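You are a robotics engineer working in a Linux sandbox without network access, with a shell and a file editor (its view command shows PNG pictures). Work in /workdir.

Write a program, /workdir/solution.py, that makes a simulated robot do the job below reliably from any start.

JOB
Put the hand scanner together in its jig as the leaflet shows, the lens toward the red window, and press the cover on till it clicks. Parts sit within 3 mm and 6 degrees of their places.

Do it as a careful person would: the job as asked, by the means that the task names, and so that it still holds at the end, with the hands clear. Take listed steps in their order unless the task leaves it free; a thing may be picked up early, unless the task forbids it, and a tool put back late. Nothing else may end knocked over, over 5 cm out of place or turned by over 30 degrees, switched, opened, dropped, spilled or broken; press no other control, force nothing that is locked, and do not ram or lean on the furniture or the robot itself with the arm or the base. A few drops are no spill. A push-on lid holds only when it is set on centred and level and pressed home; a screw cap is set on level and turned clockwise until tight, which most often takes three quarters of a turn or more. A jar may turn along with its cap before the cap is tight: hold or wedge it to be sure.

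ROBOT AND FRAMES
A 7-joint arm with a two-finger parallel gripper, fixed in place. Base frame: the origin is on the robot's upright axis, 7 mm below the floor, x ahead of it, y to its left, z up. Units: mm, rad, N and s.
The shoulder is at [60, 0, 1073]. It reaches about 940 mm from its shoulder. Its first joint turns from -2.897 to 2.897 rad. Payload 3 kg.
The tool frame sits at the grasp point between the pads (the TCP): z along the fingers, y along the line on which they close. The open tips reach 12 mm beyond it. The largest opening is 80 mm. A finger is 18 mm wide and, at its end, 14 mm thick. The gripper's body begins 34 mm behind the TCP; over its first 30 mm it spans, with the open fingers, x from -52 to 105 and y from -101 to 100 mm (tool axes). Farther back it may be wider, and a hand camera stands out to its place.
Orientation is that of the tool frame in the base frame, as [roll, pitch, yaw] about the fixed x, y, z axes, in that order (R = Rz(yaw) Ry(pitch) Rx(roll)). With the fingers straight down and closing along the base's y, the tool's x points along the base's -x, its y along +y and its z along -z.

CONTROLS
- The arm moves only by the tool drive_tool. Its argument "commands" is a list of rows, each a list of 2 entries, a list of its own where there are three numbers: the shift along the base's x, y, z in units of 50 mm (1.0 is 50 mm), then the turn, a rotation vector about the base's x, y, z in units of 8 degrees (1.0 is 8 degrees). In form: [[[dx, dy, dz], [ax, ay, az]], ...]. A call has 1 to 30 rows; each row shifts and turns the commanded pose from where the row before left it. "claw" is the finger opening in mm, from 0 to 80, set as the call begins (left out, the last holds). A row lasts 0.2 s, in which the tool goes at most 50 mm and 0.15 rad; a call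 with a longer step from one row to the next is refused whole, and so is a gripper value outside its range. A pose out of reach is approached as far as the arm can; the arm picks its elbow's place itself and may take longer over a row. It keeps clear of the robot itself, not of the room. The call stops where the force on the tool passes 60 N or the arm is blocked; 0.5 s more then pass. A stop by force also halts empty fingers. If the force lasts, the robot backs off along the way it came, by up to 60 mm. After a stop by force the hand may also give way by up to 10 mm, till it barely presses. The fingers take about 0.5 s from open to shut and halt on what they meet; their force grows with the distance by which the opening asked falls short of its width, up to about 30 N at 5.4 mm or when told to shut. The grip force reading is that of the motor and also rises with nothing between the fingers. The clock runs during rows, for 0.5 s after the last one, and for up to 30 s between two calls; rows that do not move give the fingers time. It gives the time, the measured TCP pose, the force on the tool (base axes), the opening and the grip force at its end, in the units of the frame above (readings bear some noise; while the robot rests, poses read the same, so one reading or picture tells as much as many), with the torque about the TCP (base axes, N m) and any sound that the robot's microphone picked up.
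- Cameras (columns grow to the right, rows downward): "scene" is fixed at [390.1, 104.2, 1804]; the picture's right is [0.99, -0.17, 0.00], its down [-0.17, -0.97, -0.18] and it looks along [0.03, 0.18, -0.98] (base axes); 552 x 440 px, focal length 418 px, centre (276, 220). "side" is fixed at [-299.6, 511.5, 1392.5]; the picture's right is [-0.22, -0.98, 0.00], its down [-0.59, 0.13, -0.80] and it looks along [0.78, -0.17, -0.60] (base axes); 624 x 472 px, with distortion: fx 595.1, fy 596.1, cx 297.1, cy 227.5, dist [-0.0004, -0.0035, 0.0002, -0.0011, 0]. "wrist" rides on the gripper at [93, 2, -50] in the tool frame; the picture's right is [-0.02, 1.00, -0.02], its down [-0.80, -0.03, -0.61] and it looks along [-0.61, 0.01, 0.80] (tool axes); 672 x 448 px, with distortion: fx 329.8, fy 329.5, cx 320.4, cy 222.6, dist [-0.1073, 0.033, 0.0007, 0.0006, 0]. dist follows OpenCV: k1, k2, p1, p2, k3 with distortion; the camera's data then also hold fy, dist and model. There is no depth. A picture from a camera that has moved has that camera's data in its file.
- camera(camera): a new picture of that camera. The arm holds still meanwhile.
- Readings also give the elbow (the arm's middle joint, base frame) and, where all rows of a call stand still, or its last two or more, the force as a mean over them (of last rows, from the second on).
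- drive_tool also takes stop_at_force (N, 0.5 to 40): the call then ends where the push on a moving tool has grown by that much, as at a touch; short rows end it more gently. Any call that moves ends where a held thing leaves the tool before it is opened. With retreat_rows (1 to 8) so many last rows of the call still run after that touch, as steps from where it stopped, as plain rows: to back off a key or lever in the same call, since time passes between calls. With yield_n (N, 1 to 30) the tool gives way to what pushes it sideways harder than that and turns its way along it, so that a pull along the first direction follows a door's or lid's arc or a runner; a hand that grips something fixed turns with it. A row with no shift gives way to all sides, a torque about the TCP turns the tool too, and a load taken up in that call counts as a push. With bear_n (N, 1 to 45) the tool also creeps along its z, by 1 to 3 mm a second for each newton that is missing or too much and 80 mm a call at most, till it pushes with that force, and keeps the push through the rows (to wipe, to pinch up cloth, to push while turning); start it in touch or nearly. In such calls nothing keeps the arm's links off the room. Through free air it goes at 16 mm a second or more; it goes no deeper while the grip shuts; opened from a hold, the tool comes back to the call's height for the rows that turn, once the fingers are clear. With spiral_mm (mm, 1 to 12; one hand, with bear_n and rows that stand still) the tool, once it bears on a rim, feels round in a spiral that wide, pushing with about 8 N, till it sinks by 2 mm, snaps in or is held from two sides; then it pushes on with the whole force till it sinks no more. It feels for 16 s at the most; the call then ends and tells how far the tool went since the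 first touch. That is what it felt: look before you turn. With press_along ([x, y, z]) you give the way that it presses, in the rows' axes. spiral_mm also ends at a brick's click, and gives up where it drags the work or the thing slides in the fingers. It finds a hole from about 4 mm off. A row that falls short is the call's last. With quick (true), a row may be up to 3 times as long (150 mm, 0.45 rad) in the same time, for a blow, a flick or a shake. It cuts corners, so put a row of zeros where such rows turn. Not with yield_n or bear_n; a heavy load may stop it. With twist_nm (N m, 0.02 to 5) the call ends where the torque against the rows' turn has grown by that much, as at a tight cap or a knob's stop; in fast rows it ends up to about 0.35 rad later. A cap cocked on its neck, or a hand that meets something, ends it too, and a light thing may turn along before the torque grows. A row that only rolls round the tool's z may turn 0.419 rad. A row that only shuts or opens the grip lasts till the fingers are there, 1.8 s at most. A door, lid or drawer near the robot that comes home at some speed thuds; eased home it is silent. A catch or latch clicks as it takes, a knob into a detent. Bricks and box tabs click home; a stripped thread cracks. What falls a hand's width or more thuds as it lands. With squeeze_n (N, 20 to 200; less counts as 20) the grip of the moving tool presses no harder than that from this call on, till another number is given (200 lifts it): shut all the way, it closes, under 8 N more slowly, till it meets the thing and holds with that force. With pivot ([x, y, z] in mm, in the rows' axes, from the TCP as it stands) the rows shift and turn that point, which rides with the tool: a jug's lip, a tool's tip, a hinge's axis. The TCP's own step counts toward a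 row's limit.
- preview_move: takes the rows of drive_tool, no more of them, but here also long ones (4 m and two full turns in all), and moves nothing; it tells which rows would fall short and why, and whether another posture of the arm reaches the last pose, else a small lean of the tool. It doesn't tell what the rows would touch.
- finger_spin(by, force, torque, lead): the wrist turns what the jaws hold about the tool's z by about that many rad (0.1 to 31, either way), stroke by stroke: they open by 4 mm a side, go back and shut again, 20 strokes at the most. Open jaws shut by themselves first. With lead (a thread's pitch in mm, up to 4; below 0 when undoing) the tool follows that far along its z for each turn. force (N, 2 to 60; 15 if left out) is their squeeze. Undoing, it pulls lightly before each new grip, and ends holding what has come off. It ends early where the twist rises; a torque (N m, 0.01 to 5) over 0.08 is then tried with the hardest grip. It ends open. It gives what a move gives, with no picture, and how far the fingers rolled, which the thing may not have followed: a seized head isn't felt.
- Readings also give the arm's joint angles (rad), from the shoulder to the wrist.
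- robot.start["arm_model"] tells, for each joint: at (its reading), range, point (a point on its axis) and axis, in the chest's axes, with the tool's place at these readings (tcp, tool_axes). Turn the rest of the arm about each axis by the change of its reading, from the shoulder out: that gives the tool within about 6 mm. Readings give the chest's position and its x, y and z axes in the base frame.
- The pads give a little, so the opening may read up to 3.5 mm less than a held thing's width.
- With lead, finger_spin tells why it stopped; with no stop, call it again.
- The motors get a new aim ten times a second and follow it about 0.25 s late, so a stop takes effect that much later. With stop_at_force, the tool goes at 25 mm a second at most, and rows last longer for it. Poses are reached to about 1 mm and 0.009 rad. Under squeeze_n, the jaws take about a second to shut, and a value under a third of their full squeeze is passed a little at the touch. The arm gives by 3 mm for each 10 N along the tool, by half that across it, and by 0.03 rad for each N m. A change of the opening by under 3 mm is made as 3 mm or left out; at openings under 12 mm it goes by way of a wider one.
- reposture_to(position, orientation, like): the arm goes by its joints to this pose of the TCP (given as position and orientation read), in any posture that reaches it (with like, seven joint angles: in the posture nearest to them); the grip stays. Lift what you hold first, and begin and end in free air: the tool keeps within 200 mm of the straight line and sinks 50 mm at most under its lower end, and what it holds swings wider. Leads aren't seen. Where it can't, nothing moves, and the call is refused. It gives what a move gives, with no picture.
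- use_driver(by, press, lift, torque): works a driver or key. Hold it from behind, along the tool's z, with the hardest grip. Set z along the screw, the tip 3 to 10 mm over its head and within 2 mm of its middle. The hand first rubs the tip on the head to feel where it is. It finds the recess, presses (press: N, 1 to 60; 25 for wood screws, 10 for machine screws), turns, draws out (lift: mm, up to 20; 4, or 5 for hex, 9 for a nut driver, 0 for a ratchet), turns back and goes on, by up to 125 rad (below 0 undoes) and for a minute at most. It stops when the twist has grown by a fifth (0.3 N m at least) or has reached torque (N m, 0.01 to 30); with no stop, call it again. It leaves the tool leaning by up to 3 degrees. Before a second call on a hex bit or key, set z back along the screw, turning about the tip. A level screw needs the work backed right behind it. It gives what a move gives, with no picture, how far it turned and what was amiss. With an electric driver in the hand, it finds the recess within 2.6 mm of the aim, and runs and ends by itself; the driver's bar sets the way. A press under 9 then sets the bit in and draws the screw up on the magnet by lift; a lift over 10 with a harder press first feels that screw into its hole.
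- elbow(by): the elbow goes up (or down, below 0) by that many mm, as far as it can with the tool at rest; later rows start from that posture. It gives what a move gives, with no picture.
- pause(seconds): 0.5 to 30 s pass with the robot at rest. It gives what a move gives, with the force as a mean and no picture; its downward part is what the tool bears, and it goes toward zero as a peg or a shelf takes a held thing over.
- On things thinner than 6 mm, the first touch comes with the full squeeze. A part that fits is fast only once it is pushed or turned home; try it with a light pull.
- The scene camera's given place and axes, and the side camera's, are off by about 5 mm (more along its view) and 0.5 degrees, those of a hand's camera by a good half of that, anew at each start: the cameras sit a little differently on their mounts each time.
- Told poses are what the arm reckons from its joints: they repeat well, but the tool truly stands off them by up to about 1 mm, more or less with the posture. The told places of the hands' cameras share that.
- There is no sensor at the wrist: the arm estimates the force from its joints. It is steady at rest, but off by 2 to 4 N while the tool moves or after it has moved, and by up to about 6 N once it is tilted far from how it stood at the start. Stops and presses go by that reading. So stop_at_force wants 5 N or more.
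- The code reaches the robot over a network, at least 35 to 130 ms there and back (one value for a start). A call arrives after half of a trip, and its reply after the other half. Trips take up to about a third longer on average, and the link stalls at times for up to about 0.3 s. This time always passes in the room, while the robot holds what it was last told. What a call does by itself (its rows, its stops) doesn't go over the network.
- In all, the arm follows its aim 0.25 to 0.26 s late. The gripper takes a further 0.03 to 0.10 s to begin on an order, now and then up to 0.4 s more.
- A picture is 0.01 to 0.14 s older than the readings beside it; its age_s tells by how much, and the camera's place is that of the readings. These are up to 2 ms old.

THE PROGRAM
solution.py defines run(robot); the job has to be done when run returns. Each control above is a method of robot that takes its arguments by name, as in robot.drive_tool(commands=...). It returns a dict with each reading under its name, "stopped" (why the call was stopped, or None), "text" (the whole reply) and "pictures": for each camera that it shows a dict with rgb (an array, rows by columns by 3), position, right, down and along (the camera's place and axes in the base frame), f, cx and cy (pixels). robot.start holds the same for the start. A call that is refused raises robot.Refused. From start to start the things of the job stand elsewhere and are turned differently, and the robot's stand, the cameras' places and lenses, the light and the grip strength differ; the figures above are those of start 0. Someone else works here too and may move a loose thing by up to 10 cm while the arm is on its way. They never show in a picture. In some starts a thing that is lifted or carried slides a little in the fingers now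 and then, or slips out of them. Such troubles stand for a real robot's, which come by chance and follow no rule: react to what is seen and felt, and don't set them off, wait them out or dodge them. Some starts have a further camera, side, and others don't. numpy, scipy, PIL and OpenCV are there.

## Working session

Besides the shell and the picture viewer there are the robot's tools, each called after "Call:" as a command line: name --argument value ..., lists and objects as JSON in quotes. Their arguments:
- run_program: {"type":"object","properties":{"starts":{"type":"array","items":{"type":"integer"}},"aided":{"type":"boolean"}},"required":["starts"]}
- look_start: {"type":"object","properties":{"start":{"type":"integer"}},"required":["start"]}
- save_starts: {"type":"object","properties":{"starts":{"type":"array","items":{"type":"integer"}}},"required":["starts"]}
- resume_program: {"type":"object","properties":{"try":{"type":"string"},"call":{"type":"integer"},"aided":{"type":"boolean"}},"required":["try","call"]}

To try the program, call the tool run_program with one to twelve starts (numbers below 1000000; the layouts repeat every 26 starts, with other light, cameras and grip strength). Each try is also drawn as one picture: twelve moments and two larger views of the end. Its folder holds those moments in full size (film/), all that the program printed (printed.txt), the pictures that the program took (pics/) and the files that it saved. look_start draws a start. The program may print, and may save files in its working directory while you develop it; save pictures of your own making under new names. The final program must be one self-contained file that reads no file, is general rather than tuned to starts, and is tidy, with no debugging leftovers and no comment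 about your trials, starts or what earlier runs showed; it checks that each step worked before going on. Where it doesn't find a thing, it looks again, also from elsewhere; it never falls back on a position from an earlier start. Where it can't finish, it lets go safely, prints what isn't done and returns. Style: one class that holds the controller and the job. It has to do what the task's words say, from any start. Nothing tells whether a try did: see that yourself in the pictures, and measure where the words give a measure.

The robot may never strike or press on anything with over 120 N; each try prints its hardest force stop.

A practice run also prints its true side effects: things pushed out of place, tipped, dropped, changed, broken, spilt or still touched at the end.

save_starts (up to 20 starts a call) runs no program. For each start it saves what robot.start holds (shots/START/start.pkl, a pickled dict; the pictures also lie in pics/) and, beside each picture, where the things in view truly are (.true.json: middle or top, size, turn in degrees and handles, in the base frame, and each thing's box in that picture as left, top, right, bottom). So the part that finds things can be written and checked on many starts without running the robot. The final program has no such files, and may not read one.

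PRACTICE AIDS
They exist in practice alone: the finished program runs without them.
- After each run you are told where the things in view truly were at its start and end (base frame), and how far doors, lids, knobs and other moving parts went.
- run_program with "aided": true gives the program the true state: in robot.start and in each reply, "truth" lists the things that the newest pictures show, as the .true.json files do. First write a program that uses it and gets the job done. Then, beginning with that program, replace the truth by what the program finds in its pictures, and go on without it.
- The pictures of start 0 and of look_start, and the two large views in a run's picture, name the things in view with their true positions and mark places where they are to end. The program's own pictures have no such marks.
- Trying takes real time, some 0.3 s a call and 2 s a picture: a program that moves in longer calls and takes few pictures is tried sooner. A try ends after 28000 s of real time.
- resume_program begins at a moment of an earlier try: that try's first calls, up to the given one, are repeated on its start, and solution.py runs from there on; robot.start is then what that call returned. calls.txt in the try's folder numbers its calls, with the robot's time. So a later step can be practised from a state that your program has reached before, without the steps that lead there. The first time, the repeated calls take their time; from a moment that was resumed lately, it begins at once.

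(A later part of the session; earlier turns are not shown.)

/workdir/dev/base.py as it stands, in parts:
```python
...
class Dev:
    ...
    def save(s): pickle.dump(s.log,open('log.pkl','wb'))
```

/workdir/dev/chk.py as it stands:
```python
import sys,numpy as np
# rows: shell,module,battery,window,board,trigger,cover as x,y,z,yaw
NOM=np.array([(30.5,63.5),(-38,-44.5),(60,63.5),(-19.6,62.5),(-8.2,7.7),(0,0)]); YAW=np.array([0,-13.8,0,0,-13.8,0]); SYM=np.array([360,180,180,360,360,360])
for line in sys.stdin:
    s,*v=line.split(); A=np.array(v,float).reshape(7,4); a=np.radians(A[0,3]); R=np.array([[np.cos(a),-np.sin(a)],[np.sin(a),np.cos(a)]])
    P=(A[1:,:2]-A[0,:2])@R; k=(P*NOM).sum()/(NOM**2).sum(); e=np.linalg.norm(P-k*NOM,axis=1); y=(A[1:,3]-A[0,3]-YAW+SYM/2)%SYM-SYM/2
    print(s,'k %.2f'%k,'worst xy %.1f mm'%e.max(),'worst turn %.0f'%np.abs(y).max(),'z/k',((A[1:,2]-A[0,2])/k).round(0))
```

Call:
run_program --starts '[132,133,134,135,137,138,139,140,141,142,143,144]'

```text
start 132: the program ran to its end; ended at 514 s after 323 calls; force stops 0; side effects: none; picture: runs/049_start132/film.png
truly, at the start (base frame, mm): lower scanner shell middle [406.0, 509.0, 752.0], turned 35.0 degrees; silver scan module middle [297.0, 622.0, 755.0], turned -92.0 degrees; blue battery pack middle [375.0, 725.0, 755.0], turned 33.0 degrees; red scanner window middle [589.0, 65.0, 760.0], turned 24.0 degrees; green circuit board middle [670.0, 68.0, 745.0], turned 70.0 degrees; teal scanner trigger middle [761.0, 93.0, 749.0], turned 174.0 degrees; scanner cover middle [582.0, 191.0, 749.0], turned 97.0 degrees; button tin middle [500.0, -217.0, 747.0], turned -111.0 degrees; shoelace pack middle [644.0, -171.0, 759.0], turned -2.0 degrees
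truly, at the end (base frame, mm): lower scanner shell middle [489.0, 358.0, 760.0], turned -58.0 degrees; silver scan module middle [554.0, 365.0, 766.0], turned -58.0 degrees; blue battery pack middle [435.0, 365.0, 766.0], turned -71.0 degrees; red scanner window middle [568.0, 341.0, 767.0], turned -58.0 degrees; green circuit board middle [528.0, 404.0, 773.0], turned -58.0 degrees; teal scanner trigger middle [492.0, 367.0, 768.0], turned -71.0 degrees; scanner cover middle [489.0, 358.0, 781.0], turned -58.0 degrees; scanner leaflet middle [644.0, 455.0, 887.0], turned -58.0 degrees; light switch rocker middle [827.0, 275.0, 1190.0], turned to 7.0 degrees (shut -7.0, open 7.0)
truly, parts that move: brown order box inner wall turns from 90 (shut) to 0 (open) degrees: -0 at the start, -0 to -0 on the way, -0 at the end; brown order box wall top turns from 90 (shut) to 0 (open) degrees: -0 at the start, -0 to -0 on the way, -0 at the end; brown order box front wall turns from 90 (shut) to 0 (open) degrees: -0 at the start, -0 to -0 on the way, -0 at the end; brown order box left front ear turns from 90 (shut) to 0 (open) degrees: -0 at the start, -0 to -0 on the way, -0 at the end; brown order box right front ear turns from 90 (shut) to 0 (open) degrees: -0 at the start, -0 to -0 on the way, -0 at the end; light switch rocker turns from -7 (shut) to 7 (open) degrees: 7 at the start, 7 to 7 on the way, 7 at the end; brown order box left side turns from 90 (shut) to 0 (open) degrees: 0 at the start, 0 to 0 on the way, 0 at the end
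Done: the scanner is together.

start 133: the program ran to its end; ended at 536 s after 319 calls; force stops 0; side effects: none; picture: runs/049_start133/film.png
truly, at the start (base frame, mm): lower scanner shell middle [654.0, 342.0, 755.0], turned 100.0 degrees; silver scan module middle [769.0, 206.0, 758.0], turned 46.0 degrees; blue battery pack middle [438.0, 768.0, 758.0], turned -63.0 degrees; red scanner window middle [661.0, 211.0, 763.0], turned 50.0 degrees; green circuit board middle [761.0, 140.0, 748.0], turned 148.0 degrees; teal scanner trigger middle [266.0, 676.0, 752.0], turned 131.0 degrees; scanner cover middle [348.0, 575.0, 752.0], turned -109.0 degrees; button tin middle [654.0, -108.0, 750.0], turned 9.0 degrees
truly, at the end (base frame, mm): lower scanner shell middle [513.0, 467.0, 763.0], turned -46.0 degrees; silver scan module middle [575.0, 488.0, 769.0], turned -46.0 degrees; blue battery pack middle [459.0, 464.0, 769.0], turned 120.0 degrees; red scanner window middle [594.0, 467.0, 770.0], turned -46.0 degrees; green circuit board middle [543.0, 520.0, 776.0], turned -46.0 degrees; teal scanner trigger middle [515.0, 477.0, 770.0], turned -60.0 degrees; scanner cover middle [513.0, 467.0, 784.0], turned -46.0 degrees; scanner leaflet middle [654.0, 583.0, 892.0], turned -47.0 degrees; light switch rocker middle [861.0, 457.0, 1193.0], turned to 7.0 degrees (shut -7.0, open 7.0)
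truly, parts that move: brown order box inner wall turns from 90 (shut) to 0 (open) degrees: -0 at the start, -0 to -0 on the way, -0 at the end; brown order box wall top turns from 90 (shut) to 0 (open) degrees: -0 at the start, -0 to -0 on the way, -0 at the end; brown order box front wall turns from 90 (shut) to 0 (open) degrees: -0 at the start, -0 to -0 on the way, -0 at the end; brown order box left front ear turns from 90 (shut) to 0 (open) degrees: -0 at the start, -0 to -0 on the way, -0 at the end; brown order box right front ear turns from 90 (shut) to 0 (open) degrees: -0 at the start, -0 to -0 on the way, -0 at the end; light switch rocker turns from -7 (shut) to 7 (open) degrees: 7 at the start, 7 to 7 on the way, 7 at the end; brown order box left side turns from 90 (shut) to 0 (open) degrees: 0 at the start, 0 to 0 on the way, 0 at the end
Done: the scanner is together.

start 134: the program ran to its end; ended at 635 s after 366 calls; force stops 0; side effects: none; picture: runs/049_start134/film.png
truly, at the start (base frame, mm): lower scanner shell middle [367.0, 605.0, 761.0], turned 44.0 degrees; silver scan module middle [384.0, 784.0, 764.0], turned -169.0 degrees; blue battery pack middle [781.0, 297.0, 764.0], turned 1.0 degrees; red scanner window middle [586.0, 173.0, 769.0], turned 50.0 degrees; green circuit board middle [694.0, 231.0, 755.0], turned -92.0 degrees; teal scanner trigger middle [303.0, 756.0, 759.0], turned 97.0 degrees; scanner cover middle [530.0, 289.0, 758.0], turned -64.0 degrees
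truly, at the end (base frame, mm): lower scanner shell middle [457.0, 449.0, 769.0], turned -53.0 degrees; silver scan module middle [516.0, 460.0, 774.0], turned -53.0 degrees; blue battery pack middle [406.0, 452.0, 775.0], turned 113.0 degrees; red scanner window middle [532.0, 440.0, 775.0], turned -53.0 degrees; green circuit board middle [489.0, 495.0, 781.0], turned -54.0 degrees; teal scanner trigger middle [458.0, 458.0, 776.0], turned -69.0 degrees; scanner cover middle [457.0, 449.0, 788.0], turned -53.0 degrees; scanner leaflet middle [611.0, 541.0, 897.0], turned -52.0 degrees; light switch rocker middle [801.0, 395.0, 1200.0], turned to 7.0 degrees (shut -7.0, open 7.0)
truly, parts that move: brown order box inner wall turns from 90 (shut) to 0 (open) degrees: -0 at the start, -0 to -0 on the way, -0 at the end; brown order box wall top turns from 90 (shut) to 0 (open) degrees: -0 at the start, -0 to -0 on the way, -0 at the end; brown order box front wall turns from 90 (shut) to 0 (open) degrees: -0 at the start, -0 to -0 on the way, -0 at the end; brown order box left front ear turns from 90 (shut) to 0 (open) degrees: -0 at the start, -0 to -0 on the way, -0 at the end; light switch rocker turns from -7 (shut) to 7 (open) degrees: 7 at the start, 7 to 7 on the way, 7 at the end
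Done: the scanner is together.

start 135: the program ran to its end; ended at 529 s after 321 calls; force stops 0; side effects: none; picture: runs/049_start135/film.png
truly, at the start (base frame, mm): lower scanner shell middle [154.0, 627.0, 761.0], turned -39.0 degrees; silver scan module middle [655.0, 399.0, 764.0], turned -1.0 degrees; blue battery pack middle [108.0, 788.0, 765.0], turned -92.0 degrees; red scanner window middle [496.0, 293.0, 769.0], turned 56.0 degrees; green circuit board middle [638.0, 335.0, 754.0], turned 150.0 degrees; teal scanner trigger middle [37.0, 716.0, 758.0], turned 136.0 degrees; scanner cover middle [424.0, 396.0, 758.0], turned -179.0 degrees; scanner leaflet middle [421.0, 669.0, 884.0], turned -37.0 degrees; light switch rocker middle [657.0, 566.0, 1198.0], turned to 7.0 degrees (shut -7.0, open 7.0); shoelace pack middle [644.0, 154.0, 768.0], turned 100.0 degrees
truly, at the end (base frame, mm): lower scanner shell middle [311.0, 522.0, 769.0], turned -37.0 degrees; silver scan module middle [371.0, 553.0, 775.0], turned -37.0 degrees; blue battery pack middle [257.0, 510.0, 776.0], turned 129.0 degrees; red scanner window middle [393.0, 536.0, 776.0], turned 143.0 degrees; green circuit board middle [333.0, 581.0, 783.0], turned -36.0 degrees; teal scanner trigger middle [311.0, 533.0, 777.0], turned -51.0 degrees; scanner cover middle [311.0, 522.0, 791.0], turned -37.0 degrees; scanner leaflet middle [421.0, 669.0, 884.0], turned -37.0 degrees; light switch rocker middle [657.0, 566.0, 1198.0], turned to 7.0 degrees (shut -7.0, open 7.0)
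truly, parts that move: light switch rocker turns from -7 (shut) to 7 (open) degrees: 7 at the start, 7 to 7 on the way, 7 at the end; brown order box inner wall turns from 90 (shut) to 0 (open) degrees: -0 at the start, -0 to -0 on the way, -0 at the end; brown order box wall top turns from 90 (shut) to 0 (open) degrees: -0 at the start, -0 to -0 on the way, -0 at the end; brown order box front wall turns from 90 (shut) to 0 (open) degrees: -0 at the start, -0 to -0 on the way, -0 at the end; brown order box left front ear turns from 90 (shut) to 0 (open) degrees: -0 at the start, -0 to -0 on the way, -0 at the end; brown order box right front ear turns from 90 (shut) to 0 (open) degrees: -0 at the start, -0 to -0 on the way, -0 at the end; brown order box left side turns from 90 (shut) to 0 (open) degrees: 0 at the start, 0 to 0 on the way, 0 at the end
Done: the scanner is together.

start 137: the program ran to its end; ended at 569 s after 351 calls; force stops 0; side effects: none; picture: runs/049_start137/film.png
truly, at the start (base frame, mm): lower scanner shell middle [299.0, 422.0, 760.0], turned -64.0 degrees; silver scan module middle [373.0, 233.0, 770.0], turned 71.0 degrees; blue battery pack middle [231.0, 583.0, 763.0], turned 108.0 degrees; red scanner window middle [516.0, 28.0, 767.0], turned 35.0 degrees; green circuit board middle [699.0, 185.0, 752.0], turned -143.0 degrees; teal scanner trigger middle [304.0, 621.0, 757.0], turned -169.0 degrees; scanner cover middle [487.0, 195.0, 756.0], turned -46.0 degrees; light switch rocker middle [743.0, 244.0, 1197.0], turned to 7.0 degrees (shut -7.0, open 7.0); button tin middle [500.0, -240.0, 754.0], turned -64.0 degrees; shoelace pack middle [662.0, -147.0, 754.0], turned 71.0 degrees; scanner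 leaflet middle [542.0, 432.0, 885.0], turned -54.0 degrees
truly, at the end (base frame, mm): lower scanner shell middle [400.0, 301.0, 767.0], turned -54.0 degrees; silver scan module middle [463.0, 313.0, 773.0], turned -54.0 degrees; blue battery pack middle [347.0, 305.0, 774.0], turned -68.0 degrees; red scanner window middle [479.0, 291.0, 774.0], turned 125.0 degrees; green circuit board middle [435.0, 349.0, 780.0], turned -55.0 degrees; teal scanner trigger middle [402.0, 310.0, 775.0], turned -69.0 degrees; scanner cover middle [400.0, 301.0, 788.0], turned -54.0 degrees; scanner leaflet middle [542.0, 432.0, 885.0], turned -54.0 degrees
truly, parts that move: light switch rocker turns from -7 (shut) to 7 (open) degrees: 7 at the start, 7 to 7 on the way, 7 at the end; brown order box inner wall turns from 90 (shut) to 0 (open) degrees: -0 at the start, -0 to -0 on the way, -0 at the end; brown order box wall top turns from 90 (shut) to 0 (open) degrees: -0 at the start, -0 to -0 on the way, -0 at the end; brown order box front wall turns from 90 (shut) to 0 (open) degrees: -0 at the start, -0 to -0 on the way, -0 at the end; brown order box left front ear turns from 90 (shut) to 0 (open) degrees: -0 at the start, -0 to -0 on the way, -0 at the end
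Done: the scanner is together.

start 138: the program ran to its end; ended at 652 s after 384 calls; force stops 0; side effects: none; picture: runs/049_start138/film.png
truly, at the start (base frame, mm): lower scanner shell middle [376.0, 536.0, 760.0], turned -27.0 degrees; silver scan module middle [382.0, 790.0, 762.0], turned -25.0 degrees; blue battery pack middle [249.0, 665.0, 763.0], turned -30.0 degrees; red scanner window middle [639.0, 181.0, 767.0], turned 30.0 degrees; green circuit board middle [772.0, 155.0, 753.0], turned 32.0 degrees; teal scanner trigger middle [792.0, 265.0, 757.0], turned 134.0 degrees; scanner cover middle [566.0, 313.0, 757.0], turned -40.0 degrees; scanner leaflet middle [614.0, 574.0, 897.0], turned -49.0 degrees
truly, at the end (base frame, mm): lower scanner shell middle [484.0, 445.0, 767.0], turned -48.0 degrees; silver scan module middle [543.0, 463.0, 773.0], turned -48.0 degrees; blue battery pack middle [432.0, 444.0, 773.0], turned -62.0 degrees; red scanner window middle [560.0, 444.0, 774.0], turned 132.0 degrees; green circuit board middle [513.0, 495.0, 779.0], turned -47.0 degrees; teal scanner trigger middle [485.0, 455.0, 775.0], turned -61.0 degrees; scanner cover middle [484.0, 445.0, 787.0], turned -48.0 degrees; scanner leaflet middle [614.0, 574.0, 897.0], turned -49.0 degrees; light switch rocker middle [831.0, 425.0, 1198.0], turned to 7.0 degrees (shut -7.0, open 7.0)
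truly, parts that move: brown order box inner wall turns from 90 (shut) to 0 (open) degrees: -0 at the start, -0 to -0 on the way, -0 at the end; brown order box wall top turns from 90 (shut) to 0 (open) degrees: -0 at the start, -0 to -0 on the way, -0 at the end; brown order box front wall turns from 90 (shut) to 0 (open) degrees: -0 at the start, -0 to -0 on the way, -0 at the end; brown order box left front ear turns from 90 (shut) to 0 (open) degrees: -0 at the start, -0 to -0 on the way, -0 at the end; brown order box right front ear turns from 90 (shut) to 0 (open) degrees: -0 at the start, -0 to -0 on the way, -0 at the end; light switch rocker turns from -7 (shut) to 7 (open) degrees: 7 at the start, 7 to 7 on the way, 7 at the end
Done: the scanner is together.

start 139: the program ran to its end; ended at 656 s after 384 calls; force stops 0; side effects: none; picture: runs/049_start139/film.png
truly, at the start (base frame, mm): lower scanner shell middle [710.0, 478.0, 751.0], turned 112.0 degrees; silver scan module middle [463.0, 397.0, 754.0], turned 42.0 degrees; blue battery pack middle [151.0, 793.0, 754.0], turned 58.0 degrees; red scanner window middle [560.0, 318.0, 759.0], turned 36.0 degrees; green circuit board middle [357.0, 583.0, 752.0], turned -76.0 degrees; teal scanner trigger middle [4.0, 722.0, 748.0], turned 4.0 degrees; scanner cover middle [182.0, 635.0, 748.0], turned 46.0 degrees
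truly, at the end (base frame, mm): lower scanner shell middle [347.0, 555.0, 759.0], turned -36.0 degrees; silver scan module middle [404.0, 586.0, 765.0], turned -36.0 degrees; blue battery pack middle [294.0, 543.0, 765.0], turned -50.0 degrees; red scanner window middle [427.0, 570.0, 766.0], turned 144.0 degrees; green circuit board middle [367.0, 612.0, 772.0], turned -36.0 degrees; teal scanner trigger middle [346.0, 565.0, 767.0], turned -50.0 degrees; scanner cover middle [347.0, 555.0, 780.0], turned -36.0 degrees; scanner leaflet middle [441.0, 706.0, 879.0], turned -35.0 degrees; light switch rocker middle [691.0, 605.0, 1189.0], turned to 7.0 degrees (shut -7.0, open 7.0)
truly, parts that move: brown order box inner wall turns from 90 (shut) to 0 (open) degrees: -0 at the start, -0 to -0 on the way, -0 at the end; brown order box wall top turns from 90 (shut) to 0 (open) degrees: -0 at the start, -0 to -0 on the way, -0 at the end; brown order box front wall turns from 90 (shut) to 0 (open) degrees: -0 at the start, -0 to -0 on the way, -0 at the end; brown order box left front ear turns from 90 (shut) to 0 (open) degrees: -0 at the start, -0 to -0 on the way, -0 at the end; light switch rocker turns from -7 (shut) to 7 (open) degrees: 7 at the start, 7 to 7 on the way, 7 at the end; brown order box right front ear turns from 90 (shut) to 0 (open) degrees: -0 at the start, -0 to -0 on the way, -0 at the end
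Trouble: the board slipped out of the fingers.
Trouble: the cover slipped out of the fingers.
Done: the scanner is together.

start 140: the program ran to its end; ended at 645 s after 368 calls; force stops 0; side effects: none; picture: runs/049_start140/film.png
truly, at the start (base frame, mm): lower scanner shell middle [338.0, 529.0, 758.0], turned 164.0 degrees; silver scan module middle [787.0, 170.0, 761.0], turned 172.0 degrees; blue battery pack middle [230.0, 638.0, 762.0], turned 32.0 degrees; red scanner window middle [659.0, 185.0, 767.0], turned 48.0 degrees; green circuit board middle [715.0, 74.0, 751.0], turned 137.0 degrees; teal scanner trigger middle [241.0, 724.0, 755.0], turned -33.0 degrees; scanner cover middle [603.0, 283.0, 755.0], turned 130.0 degrees; button tin middle [664.0, -163.0, 752.0], turned -73.0 degrees; shoelace pack middle [795.0, -41.0, 752.0], turned 17.0 degrees
truly, at the end (base frame, mm): lower scanner shell middle [496.0, 421.0, 767.0], turned -42.0 degrees; silver scan module middle [561.0, 447.0, 773.0], turned -42.0 degrees; blue battery pack middle [439.0, 414.0, 773.0], turned 124.0 degrees; red scanner window middle [583.0, 428.0, 774.0], turned 138.0 degrees; green circuit board middle [523.0, 480.0, 780.0], turned -42.0 degrees; teal scanner trigger middle [497.0, 432.0, 775.0], turned -55.0 degrees; scanner cover middle [496.0, 421.0, 789.0], turned -42.0 degrees; scanner leaflet middle [627.0, 550.0, 892.0], turned -44.0 degrees; light switch rocker middle [843.0, 434.0, 1195.0], turned to 7.0 degrees (shut -7.0, open 7.0)
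truly, parts that move: brown order box inner wall turns from 90 (shut) to 0 (open) degrees: -0 at the start, -0 to -0 on the way, -0 at the end; brown order box wall top turns from 90 (shut) to 0 (open) degrees: -0 at the start, -0 to -0 on the way, -0 at the end; brown order box front wall turns from 90 (shut) to 0 (open) degrees: -0 at the start, -0 to -0 on the way, -0 at the end; brown order box left front ear turns from 90 (shut) to 0 (open) degrees: -0 at the start, -0 to -0 on the way, -0 at the end; brown order box right front ear turns from 90 (shut) to 0 (open) degrees: -0 at the start, -0 to -0 on the way, -0 at the end; light switch rocker turns from -7 (shut) to 7 (open) degrees: 7 at the start, 7 to 7 on the way, 7 at the end; brown order box left side turns from 90 (shut) to 0 (open) degrees: 0 at the start, 0 to 0 on the way, 0 at the end
Trouble: the battery slipped out of the fingers.
Trouble: the battery is not where it was.
Done: the scanner is together.

start 141: the program ran to its end; ended at 673 s after 406 calls; force stops 0; side effects: none; picture: runs/049_start141/film.png
truly, at the start (base frame, mm): lower scanner shell middle [572.0, 201.0, 753.0], turned -53.0 degrees; silver scan module middle [749.0, 227.0, 756.0], turned -70.0 degrees; blue battery pack middle [357.0, 657.0, 756.0], turned -30.0 degrees; red scanner window middle [642.0, 109.0, 761.0], turned 45.0 degrees; green circuit board middle [783.0, 291.0, 745.0], turned 89.0 degrees; teal scanner trigger middle [221.0, 664.0, 750.0], turned -175.0 degrees; scanner cover middle [313.0, 495.0, 750.0], turned 57.0 degrees; scanner leaflet middle [575.0, 498.0, 887.0], turned -41.0 degrees
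truly, at the end (base frame, mm): lower scanner shell middle [456.0, 359.0, 761.0], turned -41.0 degrees; silver scan module middle [518.0, 386.0, 767.0], turned -40.0 degrees; blue battery pack middle [400.0, 351.0, 768.0], turned -55.0 degrees; red scanner window middle [540.0, 366.0, 768.0], turned 139.0 degrees; green circuit board middle [481.0, 417.0, 774.0], turned -42.0 degrees; teal scanner trigger middle [456.0, 369.0, 769.0], turned -56.0 degrees; scanner cover middle [456.0, 359.0, 783.0], turned -41.0 degrees; scanner leaflet middle [575.0, 498.0, 887.0], turned -41.0 degrees; light switch rocker middle [803.0, 378.0, 1190.0], turned to 7.0 degrees (shut -7.0, open 7.0)
truly, parts that move: brown order box inner wall turns from 90 (shut) to 0 (open) degrees: -0 at the start, -0 to -0 on the way, -0 at the end; brown order box wall top turns from 90 (shut) to 0 (open) degrees: -0 at the start, -0 to -0 on the way, -0 at the end; brown order box front wall turns from 90 (shut) to 0 (open) degrees: -0 at the start, -0 to -0 on the way, -0 at the end; brown order box left front ear turns from 90 (shut) to 0 (open) degrees: -0 at the start, -0 to -0 on the way, -0 at the end; brown order box right front ear turns from 90 (shut) to 0 (open) degrees: -0 at the start, -0 to -0 on the way, -0 at the end; light switch rocker turns from -7 (shut) to 7 (open) degrees: 7 at the start, 7 to 7 on the way, 7 at the end
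Trouble: the module slipped out of the fingers.
Trouble: the battery slipped out of the fingers.
Done: the scanner is together.

start 142: the program ran to its end; ended at 532 s after 327 calls; force stops 0; side effects: none; picture: runs/049_start142/film.png
truly, at the start (base frame, mm): lower scanner shell middle [311.0, 560.0, 756.0], turned -29.0 degrees; silver scan module middle [203.0, 736.0, 758.0], turned 0.0 degrees; blue battery pack middle [289.0, 808.0, 759.0], turned 140.0 degrees; red scanner window middle [581.0, 201.0, 763.0], turned 54.0 degrees; green circuit board middle [763.0, 206.0, 749.0], turned -85.0 degrees; teal scanner trigger middle [580.0, 118.0, 753.0], turned 156.0 degrees; scanner cover middle [528.0, 326.0, 752.0], turned -53.0 degrees; scanner leaflet middle [581.0, 558.0, 893.0], turned -48.0 degrees
truly, at the end (base frame, mm): lower scanner shell middle [433.0, 455.0, 763.0], turned -48.0 degrees; silver scan module middle [495.0, 474.0, 769.0], turned -48.0 degrees; blue battery pack middle [380.0, 454.0, 770.0], turned -62.0 degrees; red scanner window middle [513.0, 453.0, 770.0], turned 132.0 degrees; green circuit board middle [464.0, 507.0, 776.0], turned -48.0 degrees; teal scanner trigger middle [435.0, 465.0, 771.0], turned -61.0 degrees; scanner cover middle [433.0, 455.0, 784.0], turned -48.0 degrees; scanner leaflet middle [581.0, 558.0, 893.0], turned -48.0 degrees; light switch rocker middle [781.0, 433.0, 1194.0], turned to 7.0 degrees (shut -7.0, open 7.0)
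truly, parts that move: brown order box inner wall turns from 90 (shut) to 0 (open) degrees: -0 at the start, -0 to -0 on the way, -0 at the end; brown order box wall top turns from 90 (shut) to 0 (open) degrees: -0 at the start, -0 to -0 on the way, -0 at the end; brown order box front wall turns from 90 (shut) to 0 (open) degrees: -0 at the start, -0 to -0 on the way, -0 at the end; brown order box left front ear turns from 90 (shut) to 0 (open) degrees: -0 at the start, -0 to -0 on the way, -0 at the end; brown order box right front ear turns from 90 (shut) to 0 (open) degrees: -0 at the start, -0 to -0 on the way, -0 at the end; light switch rocker turns from -7 (shut) to 7 (open) degrees: 7 at the start, 7 to 7 on the way, 7 at the end; brown order box left side turns from 90 (shut) to 0 (open) degrees: 0 at the start, 0 to 0 on the way, 0 at the end
Trouble: the module is not where it was.
Done: the scanner is together.

start 143: the program ran to its end; ended at 666 s after 396 calls; force stops 0; side effects: none; picture: runs/049_start143/film.png
truly, at the start (base frame, mm): lower scanner shell middle [237.0, 621.0, 751.0], turned -24.0 degrees; silver scan module middle [656.0, 481.0, 753.0], turned 40.0 degrees; blue battery pack middle [116.0, 728.0, 754.0], turned -95.0 degrees; red scanner window middle [623.0, 383.0, 758.0], turned 47.0 degrees; green circuit board middle [788.0, 450.0, 744.0], turned -54.0 degrees; teal scanner trigger middle [152.0, 827.0, 748.0], turned 6.0 degrees; scanner cover middle [514.0, 451.0, 748.0], turned -52.0 degrees; scanner leaflet middle [475.0, 718.0, 883.0], turned -28.0 degrees
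truly, at the end (base frame, mm): lower scanner shell middle [387.0, 565.0, 759.0], turned -30.0 degrees; silver scan module middle [440.0, 601.0, 764.0], turned -30.0 degrees; blue battery pack middle [338.0, 547.0, 765.0], turned 136.0 degrees; red scanner window middle [463.0, 587.0, 765.0], turned -30.0 degrees; green circuit board middle [400.0, 622.0, 771.0], turned -33.0 degrees; teal scanner trigger middle [386.0, 574.0, 766.0], turned -43.0 degrees; scanner cover middle [387.0, 565.0, 779.0], turned -30.0 degrees; scanner leaflet middle [475.0, 718.0, 883.0], turned -28.0 degrees; light switch rocker middle [724.0, 650.0, 1189.0], turned to 7.0 degrees (shut -7.0, open 7.0)
truly, parts that move: brown order box inner wall turns from 90 (shut) to 0 (open) degrees: -0 at the start, -0 to -0 on the way, -0 at the end; brown order box wall top turns from 90 (shut) to 0 (open) degrees: -0 at the start, -0 to -0 on the way, -0 at the end; brown order box front wall turns from 90 (shut) to 0 (open) degrees: -0 at the start, -0 to -0 on the way, -0 at the end; brown order box left front ear turns from 90 (shut) to 0 (open) degrees: -0 at the start, -0 to -0 on the way, -0 at the end; light switch rocker turns from -7 (shut) to 7 (open) degrees: 7 at the start, 7 to 7 on the way, 7 at the end; brown order box right front ear turns from 90 (shut) to 0 (open) degrees: -0 at the start, -0 to -0 on the way, -0 at the end; brown order box left side turns from 90 (shut) to 0 (open) degrees: 0 at the start, 0 to 0 on the way, 0 at the end
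Trouble: the shell slipped out of the fingers.
Trouble: the battery slipped out of the fingers.
Done: the scanner is together.

start 144: the program ran to its end; ended at 529 s after 307 calls; force stops 0; side effects: none; picture: runs/049_start144/film.png
truly, at the start (base frame, mm): lower scanner shell middle [342.0, 498.0, 751.0], turned 20.0 degrees; silver scan module middle [230.0, 649.0, 754.0], turned 20.0 degrees; blue battery pack middle [749.0, 193.0, 754.0], turned -92.0 degrees; red scanner window middle [561.0, 90.0, 759.0], turned 33.0 degrees; green circuit board middle [775.0, 89.0, 744.0], turned -75.0 degrees; teal scanner trigger middle [441.0, 679.0, 749.0], turned 79.0 degrees; scanner cover middle [538.0, 202.0, 748.0], turned -46.0 degrees; scanner leaflet middle [613.0, 451.0, 886.0], turned -59.0 degrees
truly, at the end (base frame, mm): lower scanner shell middle [455.0, 376.0, 759.0], turned -59.0 degrees; silver scan module middle [517.0, 382.0, 764.0], turned -59.0 degrees; blue battery pack middle [404.0, 384.0, 765.0], turned -72.0 degrees; red scanner window middle [530.0, 360.0, 765.0], turned 122.0 degrees; green circuit board middle [493.0, 419.0, 771.0], turned -58.0 degrees; teal scanner trigger middle [458.0, 385.0, 766.0], turned -72.0 degrees; scanner cover middle [455.0, 376.0, 779.0], turned -59.0 degrees; scanner leaflet middle [613.0, 451.0, 886.0], turned -59.0 degrees; light switch rocker middle [792.0, 289.0, 1190.0], turned to 7.0 degrees (shut -7.0, open 7.0)
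truly, parts that move: brown order box inner wall turns from 90 (shut) to 0 (open) degrees: -0 at the start, -0 to -0 on the way, -0 at the end; brown order box wall top turns from 90 (shut) to 0 (open) degrees: -0 at the start, -0 to -0 on the way, -0 at the end; brown order box front wall turns from 90 (shut) to 0 (open) degrees: -0 at the start, -0 to -0 on the way, -0 at the end; brown order box left front ear turns from 90 (shut) to 0 (open) degrees: -0 at the start, -0 to -0 on the way, -0 at the end; brown order box right front ear turns from 90 (shut) to 0 (open) degrees: -0 at the start, -0 to -0 on the way, -0 at the end; light switch rocker turns from -7 (shut) to 7 (open) degrees: 7 at the start, 7 to 7 on the way, 7 at the end; brown order box left side turns from 90 (shut) to 0 (open) degrees: 0 at the start, 0 to 0 on the way, 0 at the end
Done: the scanner is together.
```

```bash
cd /workdir && python3 dev/chk.py <<'EOF'
132 489 358 760 -58 554 365 766 -58 435 365 766 -71 568 341 767 -58 528 404 773 -58 492 367 768 -71 489 358 781 -58
133 513 467 763 -46 575 488 769 -46 459 464 769 120 594 467 770 -46 543 520 776 -46 515 477 770 -60 513 467 784 -46
134 457 449 769 -53 516 460 774 -53 406 452 775 113 532 440 775 -53 489 495 781 -54 458 458 776 -69 457 449 788 -53
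135 311 522 769 -37 371 553 775 -37 257 510 776 129 393 536 776 143 333 581 783 -36 311 533 777 -51 311 522 791 -37
137 400 301 767 -54 463 313 773 -54 347 305 774 -68 479 291 774 125 435 349 780 -55 402 310 775 -69 400 301 788 -54
138 484 445 767 -48 543 463 773 -48 432 444 773 -62 560 444 774 132 513 495 779 -47 485 455 775 -61 484 445 787 -48
139 347 555 759 -36 404 586 765 -36 294 543 765 -50 427 570 766 144 367 612 772 -36 346 565 767 -50 347 555 780 -36
140 496 421 767 -42 561 447 773 -42 439 414 773 124 583 428 774 138 523 480 780 -42 497 432 775 -55 496 421 789 -42
141 456 359 761 -41 518 386 767 -40 400 351 768 -55 540 366 768 139 481 417 774 -42 456 369 769 -56 456 359 783 -41
142 433 455 763 -48 495 474 769 -48 380 454 770 -62 513 453 770 132 464 507 776 -48 435 465 771 -61 433 455 784 -48
143 387 565 759 -30 440 601 764 -30 338 547 765 136 463 587 765 -30 400 622 771 -33 386 574 766 -43 387 565 779 -30
144 455 376 759 -59 517 382 764 -59 404 384 765 -72 530 360 765 122 493 419 771 -58 458 385 766 -72 455 376 779 -59
EOF
for d in runs/048_* runs/049_*; do echo "$d: $(cat $d/printed.txt | tr '\n' '|')"; done; echo; cat runs/048_*/printed.txt runs/049_*/printed.txt | sed -E 's/the (shell|module|window|board|battery|trigger|cover)/X/' | sort | uniq -c; grep -l "slipped out" runs/048_*/printed.txt runs/049_*/printed.txt | wc -l
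```

```text
132 k 0.93 worst xy 1.6 mm worst turn 1 z/k [ 6.  6.  8. 14.  9. 23.]
133 k 0.93 worst xy 2.2 mm worst turn 0 z/k [ 6.  6.  8. 14.  8. 23.]
134 k 0.86 worst xy 1.0 mm worst turn 2 z/k [ 6.  7.  7. 14.  8. 22.]
135 k 0.95 worst xy 1.9 mm worst turn 1 z/k [ 6.  7.  7. 15.  8. 23.]
137 k 0.91 worst xy 1.4 mm worst turn 1 z/k [ 7.  8.  8. 14.  9. 23.]
138 k 0.88 worst xy 1.0 mm worst turn 1 z/k [ 7.  7.  8. 14.  9. 23.]
139 k 0.93 worst xy 1.0 mm worst turn 0 z/k [ 6.  6.  8. 14.  9. 23.]
140 k 0.99 worst xy 1.9 mm worst turn 1 z/k [ 6.  6.  7. 13.  8. 22.]
141 k 0.96 worst xy 1.3 mm worst turn 1 z/k [ 6.  7.  7. 13.  8. 23.]
142 k 0.92 worst xy 1.8 mm worst turn 1 z/k [ 7.  8.  8. 14.  9. 23.]
143 k 0.90 worst xy 2.1 mm worst turn 3 z/k [ 6.  7.  7. 13.  8. 22.]
144 k 0.88 worst xy 1.1 mm worst turn 1 z/k [ 6.  7.  7. 14.  8. 23.]
runs/048_start120: Trouble: the battery slipped out of the fingers.|Done: the scanner is together.|
runs/048_start121: Trouble: the trigger slipped out of the fingers.|Trouble: the board slipped out of the fingers.|Trouble: the trigger is not where it was.|Done: the scanner is together.|
runs/048_start122: Trouble: the battery is not where it was.|Done: the scanner is together.|
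runs/048_start123: Done: the scanner is together.|
runs/048_start124: Trouble: the module slipped out of the fingers.|Trouble: the fingers did not close on the shell.|Done: the scanner is together.|
runs/048_start125: Done: the scanner is together.|
runs/048_start126: Done: the scanner is together.|
runs/048_start127: Trouble: the shell slipped out of the fingers.|Trouble: the board slipped out of the fingers.|Done: the scanner is together.|
runs/048_start128: Trouble: the board is not where it was.|Done: the scanner is together.|
runs/048_start129: Done: the scanner is together.|
runs/048_start130: Done: the scanner is together.|
runs/048_start131: Trouble: the module slipped out of the fingers.|Trouble: the board slipped out of the fingers.|Done: the scanner is together.|
runs/049_start132: Done: the scanner is together.|
runs/049_start133: Done: the scanner is together.|
runs/049_start134: Done: the scanner is together.|
runs/049_start135: Done: the scanner is together.|
runs/049_start137: Done: the scanner is together.|
runs/049_start138: Done: the scanner is together.|
runs/049_start139: Trouble: the board slipped out of the fingers.|Trouble: the cover slipped out of the fingers.|Done: the scanner is together.|
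runs/049_start140: Trouble: the battery slipped out of the fingers.|Trouble: the battery is not where it was.|Done: the scanner is together.|
runs/049_start141: Trouble: the module slipped out of the fingers.|Trouble: the battery slipped out of the fingers.|Done: the scanner is together.|
runs/049_start142: Trouble: the module is not where it was.|Done: the scanner is together.|
runs/049_start143: Trouble: the shell slipped out of the fingers.|Trouble: the battery slipped out of the fingers.|Done: the scanner is together.|
runs/049_start144: Done: the scanner is together.|

     24 Done: the scanner is together.
      5 Trouble: X is not where it was.
     15 Trouble: X slipped out of the fingers.
      1 Trouble: the fingers did not close on X.
9
```

View /workdir/runs/049_start139/film.png

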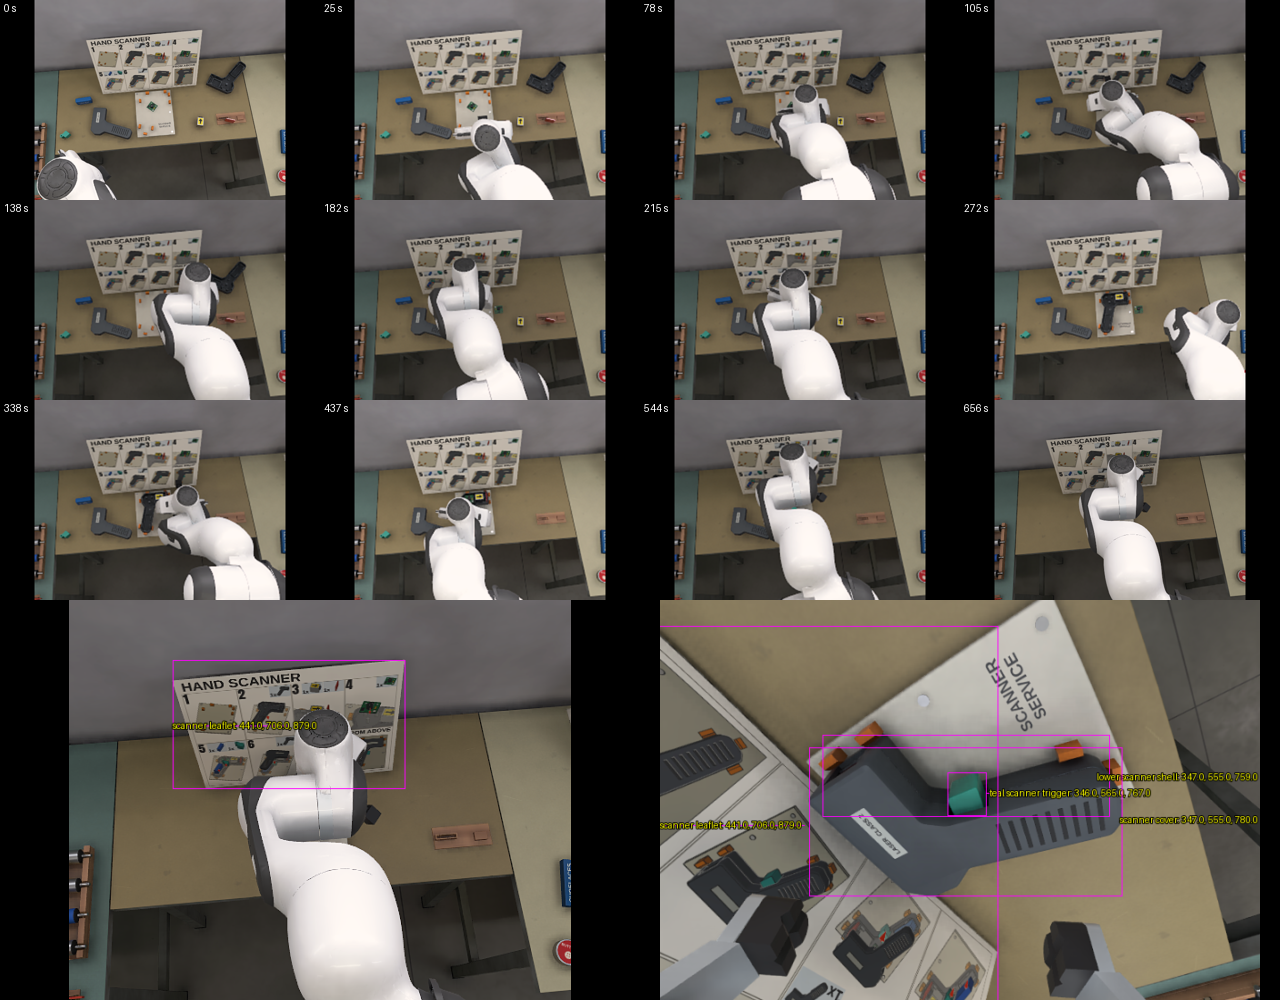

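View /workdir/runs/049_start143/film.png

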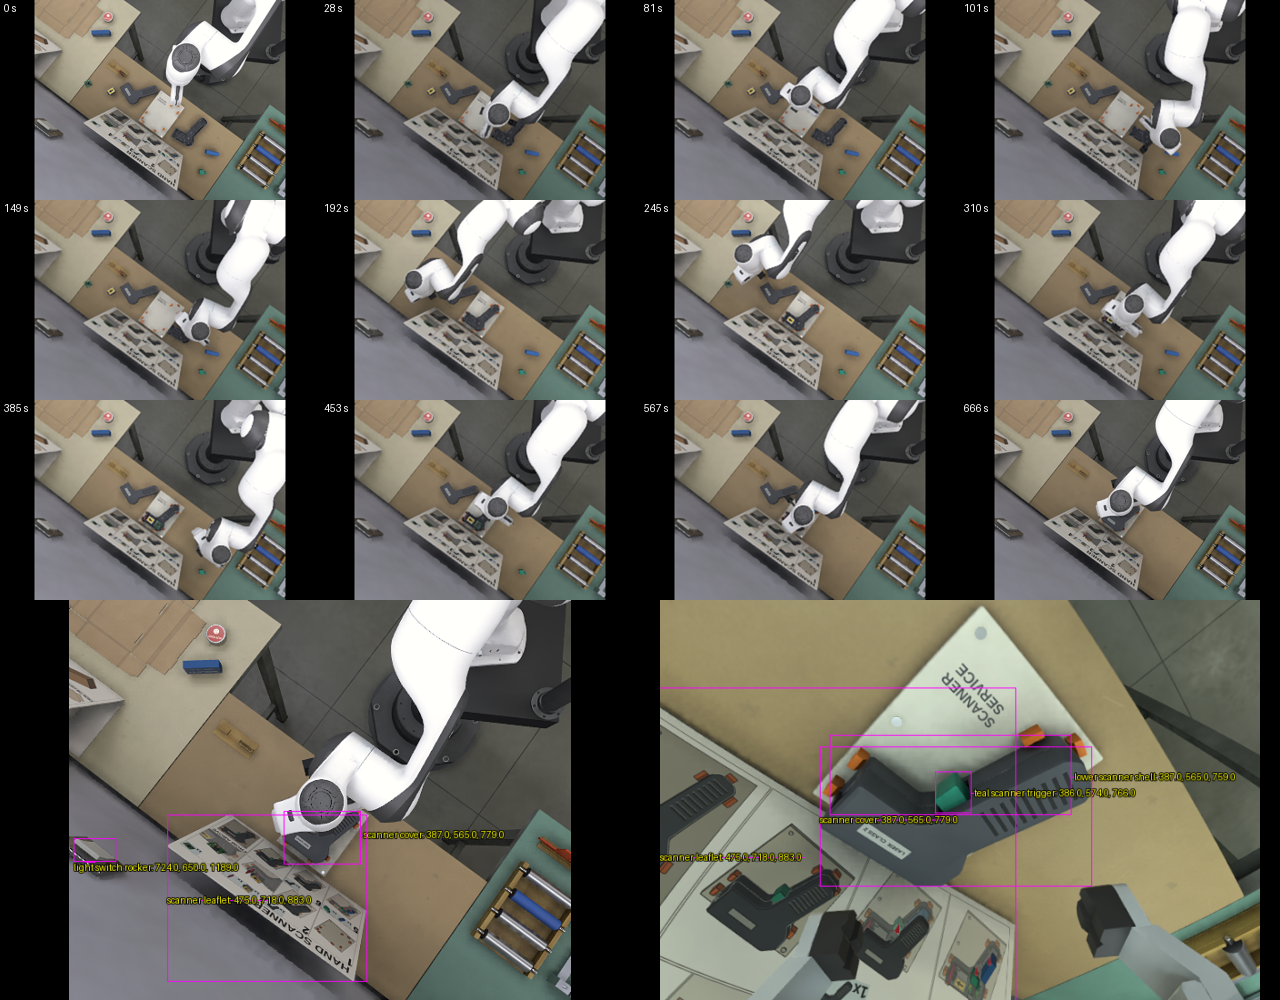

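Call:
run_program --starts '[145,162,188]'

```text
start 145: the program ran to its end; ended at 542 s after 321 calls; force stops 0; side effects: none; picture: runs/050_start145/film.png
truly, at the start (base frame, mm): lower scanner shell middle [350.0, 451.0, 747.0], turned -64.0 degrees; silver scan module middle [242.0, 538.0, 749.0], turned -107.0 degrees; blue battery pack middle [298.0, 633.0, 750.0], turned -96.0 degrees; red scanner window middle [636.0, 72.0, 754.0], turned 56.0 degrees; green circuit board middle [772.0, 168.0, 740.0], turned 83.0 degrees; teal scanner trigger middle [682.0, 160.0, 744.0], turned 21.0 degrees; scanner cover middle [576.0, 243.0, 744.0], turned 164.0 degrees; scanner leaflet middle [649.0, 446.0, 870.0], turned -51.0 degrees
truly, at the end (base frame, mm): lower scanner shell middle [483.0, 352.0, 754.0], turned -49.0 degrees; silver scan module middle [542.0, 367.0, 760.0], turned -49.0 degrees; blue battery pack middle [433.0, 352.0, 760.0], turned -63.0 degrees; red scanner window middle [559.0, 348.0, 761.0], turned 131.0 degrees; teal scanner trigger middle [485.0, 361.0, 761.0], turned -62.0 degrees; scanner cover middle [483.0, 352.0, 774.0], turned -50.0 degrees; scanner leaflet middle [649.0, 446.0, 870.0], turned -51.0 degrees
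truly, parts that move: brown order box inner wall turns from 90 (shut) to 0 (open) degrees: -0 at the start, -0 to -0 on the way, -0 at the end; brown order box wall top turns from 90 (shut) to 0 (open) degrees: -0 at the start, -0 to -0 on the way, -0 at the end; brown order box front wall turns from 90 (shut) to 0 (open) degrees: -0 at the start, -0 to -0 on the way, -0 at the end; brown order box right front ear turns from 90 (shut) to 0 (open) degrees: -0 at the start, -0 to -0 on the way, -0 at the end; light switch rocker turns from -7 (shut) to 7 (open) degrees: 7 at the start, 7 to 7 on the way, 7 at the end; brown order box left front ear turns from 90 (shut) to 0 (open) degrees: -0 at the start, -0 to -0 on the way, -0 at the end
Done: the scanner is together.

start 162: the program ran to its end; ended at 648 s after 375 calls; force stops 0; side effects: none; picture: runs/050_start162/film.png
truly, at the start (base frame, mm): lower scanner shell middle [283.0, 566.0, 755.0], turned 15.0 degrees; silver scan module middle [62.0, 700.0, 758.0], turned -129.0 degrees; blue battery pack middle [170.0, 650.0, 758.0], turned 96.0 degrees; red scanner window middle [650.0, 298.0, 763.0], turned 66.0 degrees; green circuit board middle [636.0, 256.0, 748.0], turned 170.0 degrees; teal scanner trigger middle [786.0, 497.0, 753.0], turned -90.0 degrees; scanner cover middle [541.0, 411.0, 752.0], turned -29.0 degrees; button tin middle [653.0, 2.0, 750.0], turned 143.0 degrees; scanner leaflet middle [570.0, 630.0, 878.0], turned -35.0 degrees; shoelace pack middle [803.0, 117.0, 762.0], turned 56.0 degrees
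truly, at the end (base frame, mm): lower scanner shell middle [422.0, 512.0, 763.0], turned -32.0 degrees; silver scan module middle [476.0, 545.0, 768.0], turned -32.0 degrees; blue battery pack middle [373.0, 496.0, 769.0], turned -46.0 degrees; red scanner window middle [499.0, 531.0, 769.0], turned -32.0 degrees; green circuit board middle [438.0, 569.0, 775.0], turned -32.0 degrees; teal scanner trigger middle [421.0, 521.0, 770.0], turned -45.0 degrees; scanner cover middle [422.0, 512.0, 783.0], turned -32.0 degrees; scanner leaflet middle [570.0, 630.0, 878.0], turned -35.0 degrees; light switch rocker middle [762.0, 585.0, 1193.0], turned to 7.0 degrees (shut -7.0, open 7.0)
truly, parts that move: brown order box inner wall turns from 90 (shut) to 0 (open) degrees: -0 at the start, -0 to -0 on the way, -0 at the end; brown order box wall top turns from 90 (shut) to 0 (open) degrees: -0 at the start, -0 to -0 on the way, -0 at the end; brown order box front wall turns from 90 (shut) to 0 (open) degrees: -0 at the start, -0 to -0 on the way, -0 at the end; brown order box right front ear turns from 90 (shut) to 0 (open) degrees: -0 at the start, -0 to -0 on the way, -0 at the end; brown order box left front ear turns from 90 (shut) to 0 (open) degrees: -0 at the start, -0 to -0 on the way, -0 at the end; light switch rocker turns from -7 (shut) to 7 (open) degrees: 7 at the start, 7 to 7 on the way, 7 at the end
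Trouble: there is no clear way for the hand.
Trouble: there is no clear way for the hand.
Trouble: there is no clear way for the hand.
Done: the scanner is together.

start 188: the program ran to its end; ended at 591 s after 359 calls; force stops 0; side effects: none; picture: runs/050_start188/film.png
truly, at the start (base frame, mm): lower scanner shell middle [283.0, 566.0, 755.0], turned 15.0 degrees; silver scan module middle [62.0, 700.0, 758.0], turned -129.0 degrees; blue battery pack middle [170.0, 650.0, 758.0], turned 96.0 degrees; red scanner window middle [650.0, 298.0, 763.0], turned 66.0 degrees; green circuit board middle [636.0, 256.0, 748.0], turned 170.0 degrees; teal scanner trigger middle [786.0, 497.0, 753.0], turned -90.0 degrees; scanner cover middle [541.0, 411.0, 752.0], turned -29.0 degrees; scanner leaflet middle [570.0, 630.0, 878.0], turned -35.0 degrees; light switch rocker middle [762.0, 585.0, 1193.0], turned to 7.0 degrees (shut -7.0, open 7.0)
truly, at the end (base frame, mm): lower scanner shell middle [421.0, 512.0, 763.0], turned -32.0 degrees; silver scan module middle [475.0, 545.0, 768.0], turned -32.0 degrees; blue battery pack middle [371.0, 496.0, 769.0], turned -46.0 degrees; red scanner window middle [497.0, 531.0, 769.0], turned 148.0 degrees; green circuit board middle [436.0, 569.0, 775.0], turned -32.0 degrees; teal scanner trigger middle [420.0, 521.0, 770.0], turned -45.0 degrees; scanner cover middle [421.0, 512.0, 783.0], turned -32.0 degrees; scanner leaflet middle [570.0, 630.0, 878.0], turned -35.0 degrees; light switch rocker middle [762.0, 585.0, 1193.0], turned to 7.0 degrees (shut -7.0, open 7.0)
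truly, parts that move: light switch rocker turns from -7 (shut) to 7 (open) degrees: 7 at the start, 7 to 7 on the way, 7 at the end; brown order box inner wall turns from 90 (shut) to 0 (open) degrees: -0 at the start, -0 to -0 on the way, -0 at the end; brown order box wall top turns from 90 (shut) to 0 (open) degrees: -0 at the start, -0 to -0 on the way, -0 at the end; brown order box front wall turns from 90 (shut) to 0 (open) degrees: -0 at the start, -0 to -0 on the way, -0 at the end; brown order box left front ear turns from 90 (shut) to 0 (open) degrees: -0 at the start, -0 to -0 on the way, -0 at the end; brown order box right front ear turns from 90 (shut) to 0 (open) degrees: -0 at the start, -0 to -0 on the way, -0 at the end
Trouble: the board is not where it was.
Done: the scanner is together.
```

```bash
cd /workdir && python3 dev/chk.py <<'EOF'
162 422 512 763 -32 476 545 768 -32 373 496 769 -46 499 531 769 -32 438 569 775 -32 421 521 770 -45 422 512 783 -32
188 421 512 763 -32 475 545 768 -32 371 496 769 -46 497 531 769 148 436 569 775 -32 420 521 770 -45 421 512 783 -32
EOF
ls runs/050_start145/pics | grep png | tail -24; python3 - <<'EOF'
import glob
from PIL import Image, ImageDraw
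fs=sorted(glob.glob('/workdir/runs/050_start145/pics/*wrist*.png'))[-16:]
W,H=400,267
im=Image.new('RGB',(W*4,H*4))
for i,f in enumerate(fs):
    t=Image.open(f).convert('RGB').resize((W,H)); ImageDraw.Draw(t).text((4,4),f.split('/')[-1],fill=(255,255,0)); im.paste(t,((i%4)*W,(i//4)*H))
im.save('/workdir/dev/sheet145.png')
EOF
```

```text
162 k 0.90 worst xy 1.8 mm worst turn 1 z/k [ 6.  7.  7. 13.  8. 22.]
188 k 0.90 worst xy 1.8 mm worst turn 1 z/k [ 6.  7.  7. 13.  8. 22.]
265_wrist.png
268_wrist.png
272_wrist.png
275_wrist.png
278_wrist.png
281_wrist.png
286_wrist.png
289_wrist.png
292_wrist.png
297_wrist.png
300_wrist.png
304_wrist.png
307_wrist.png
310_wrist.png
313_wrist.png
316_wrist.png
319_wrist.png
325_wrist.png
328_wrist.png
333_wrist.png
340_wrist.png
343_wrist.png
355_wrist.png
358_wrist.png
```

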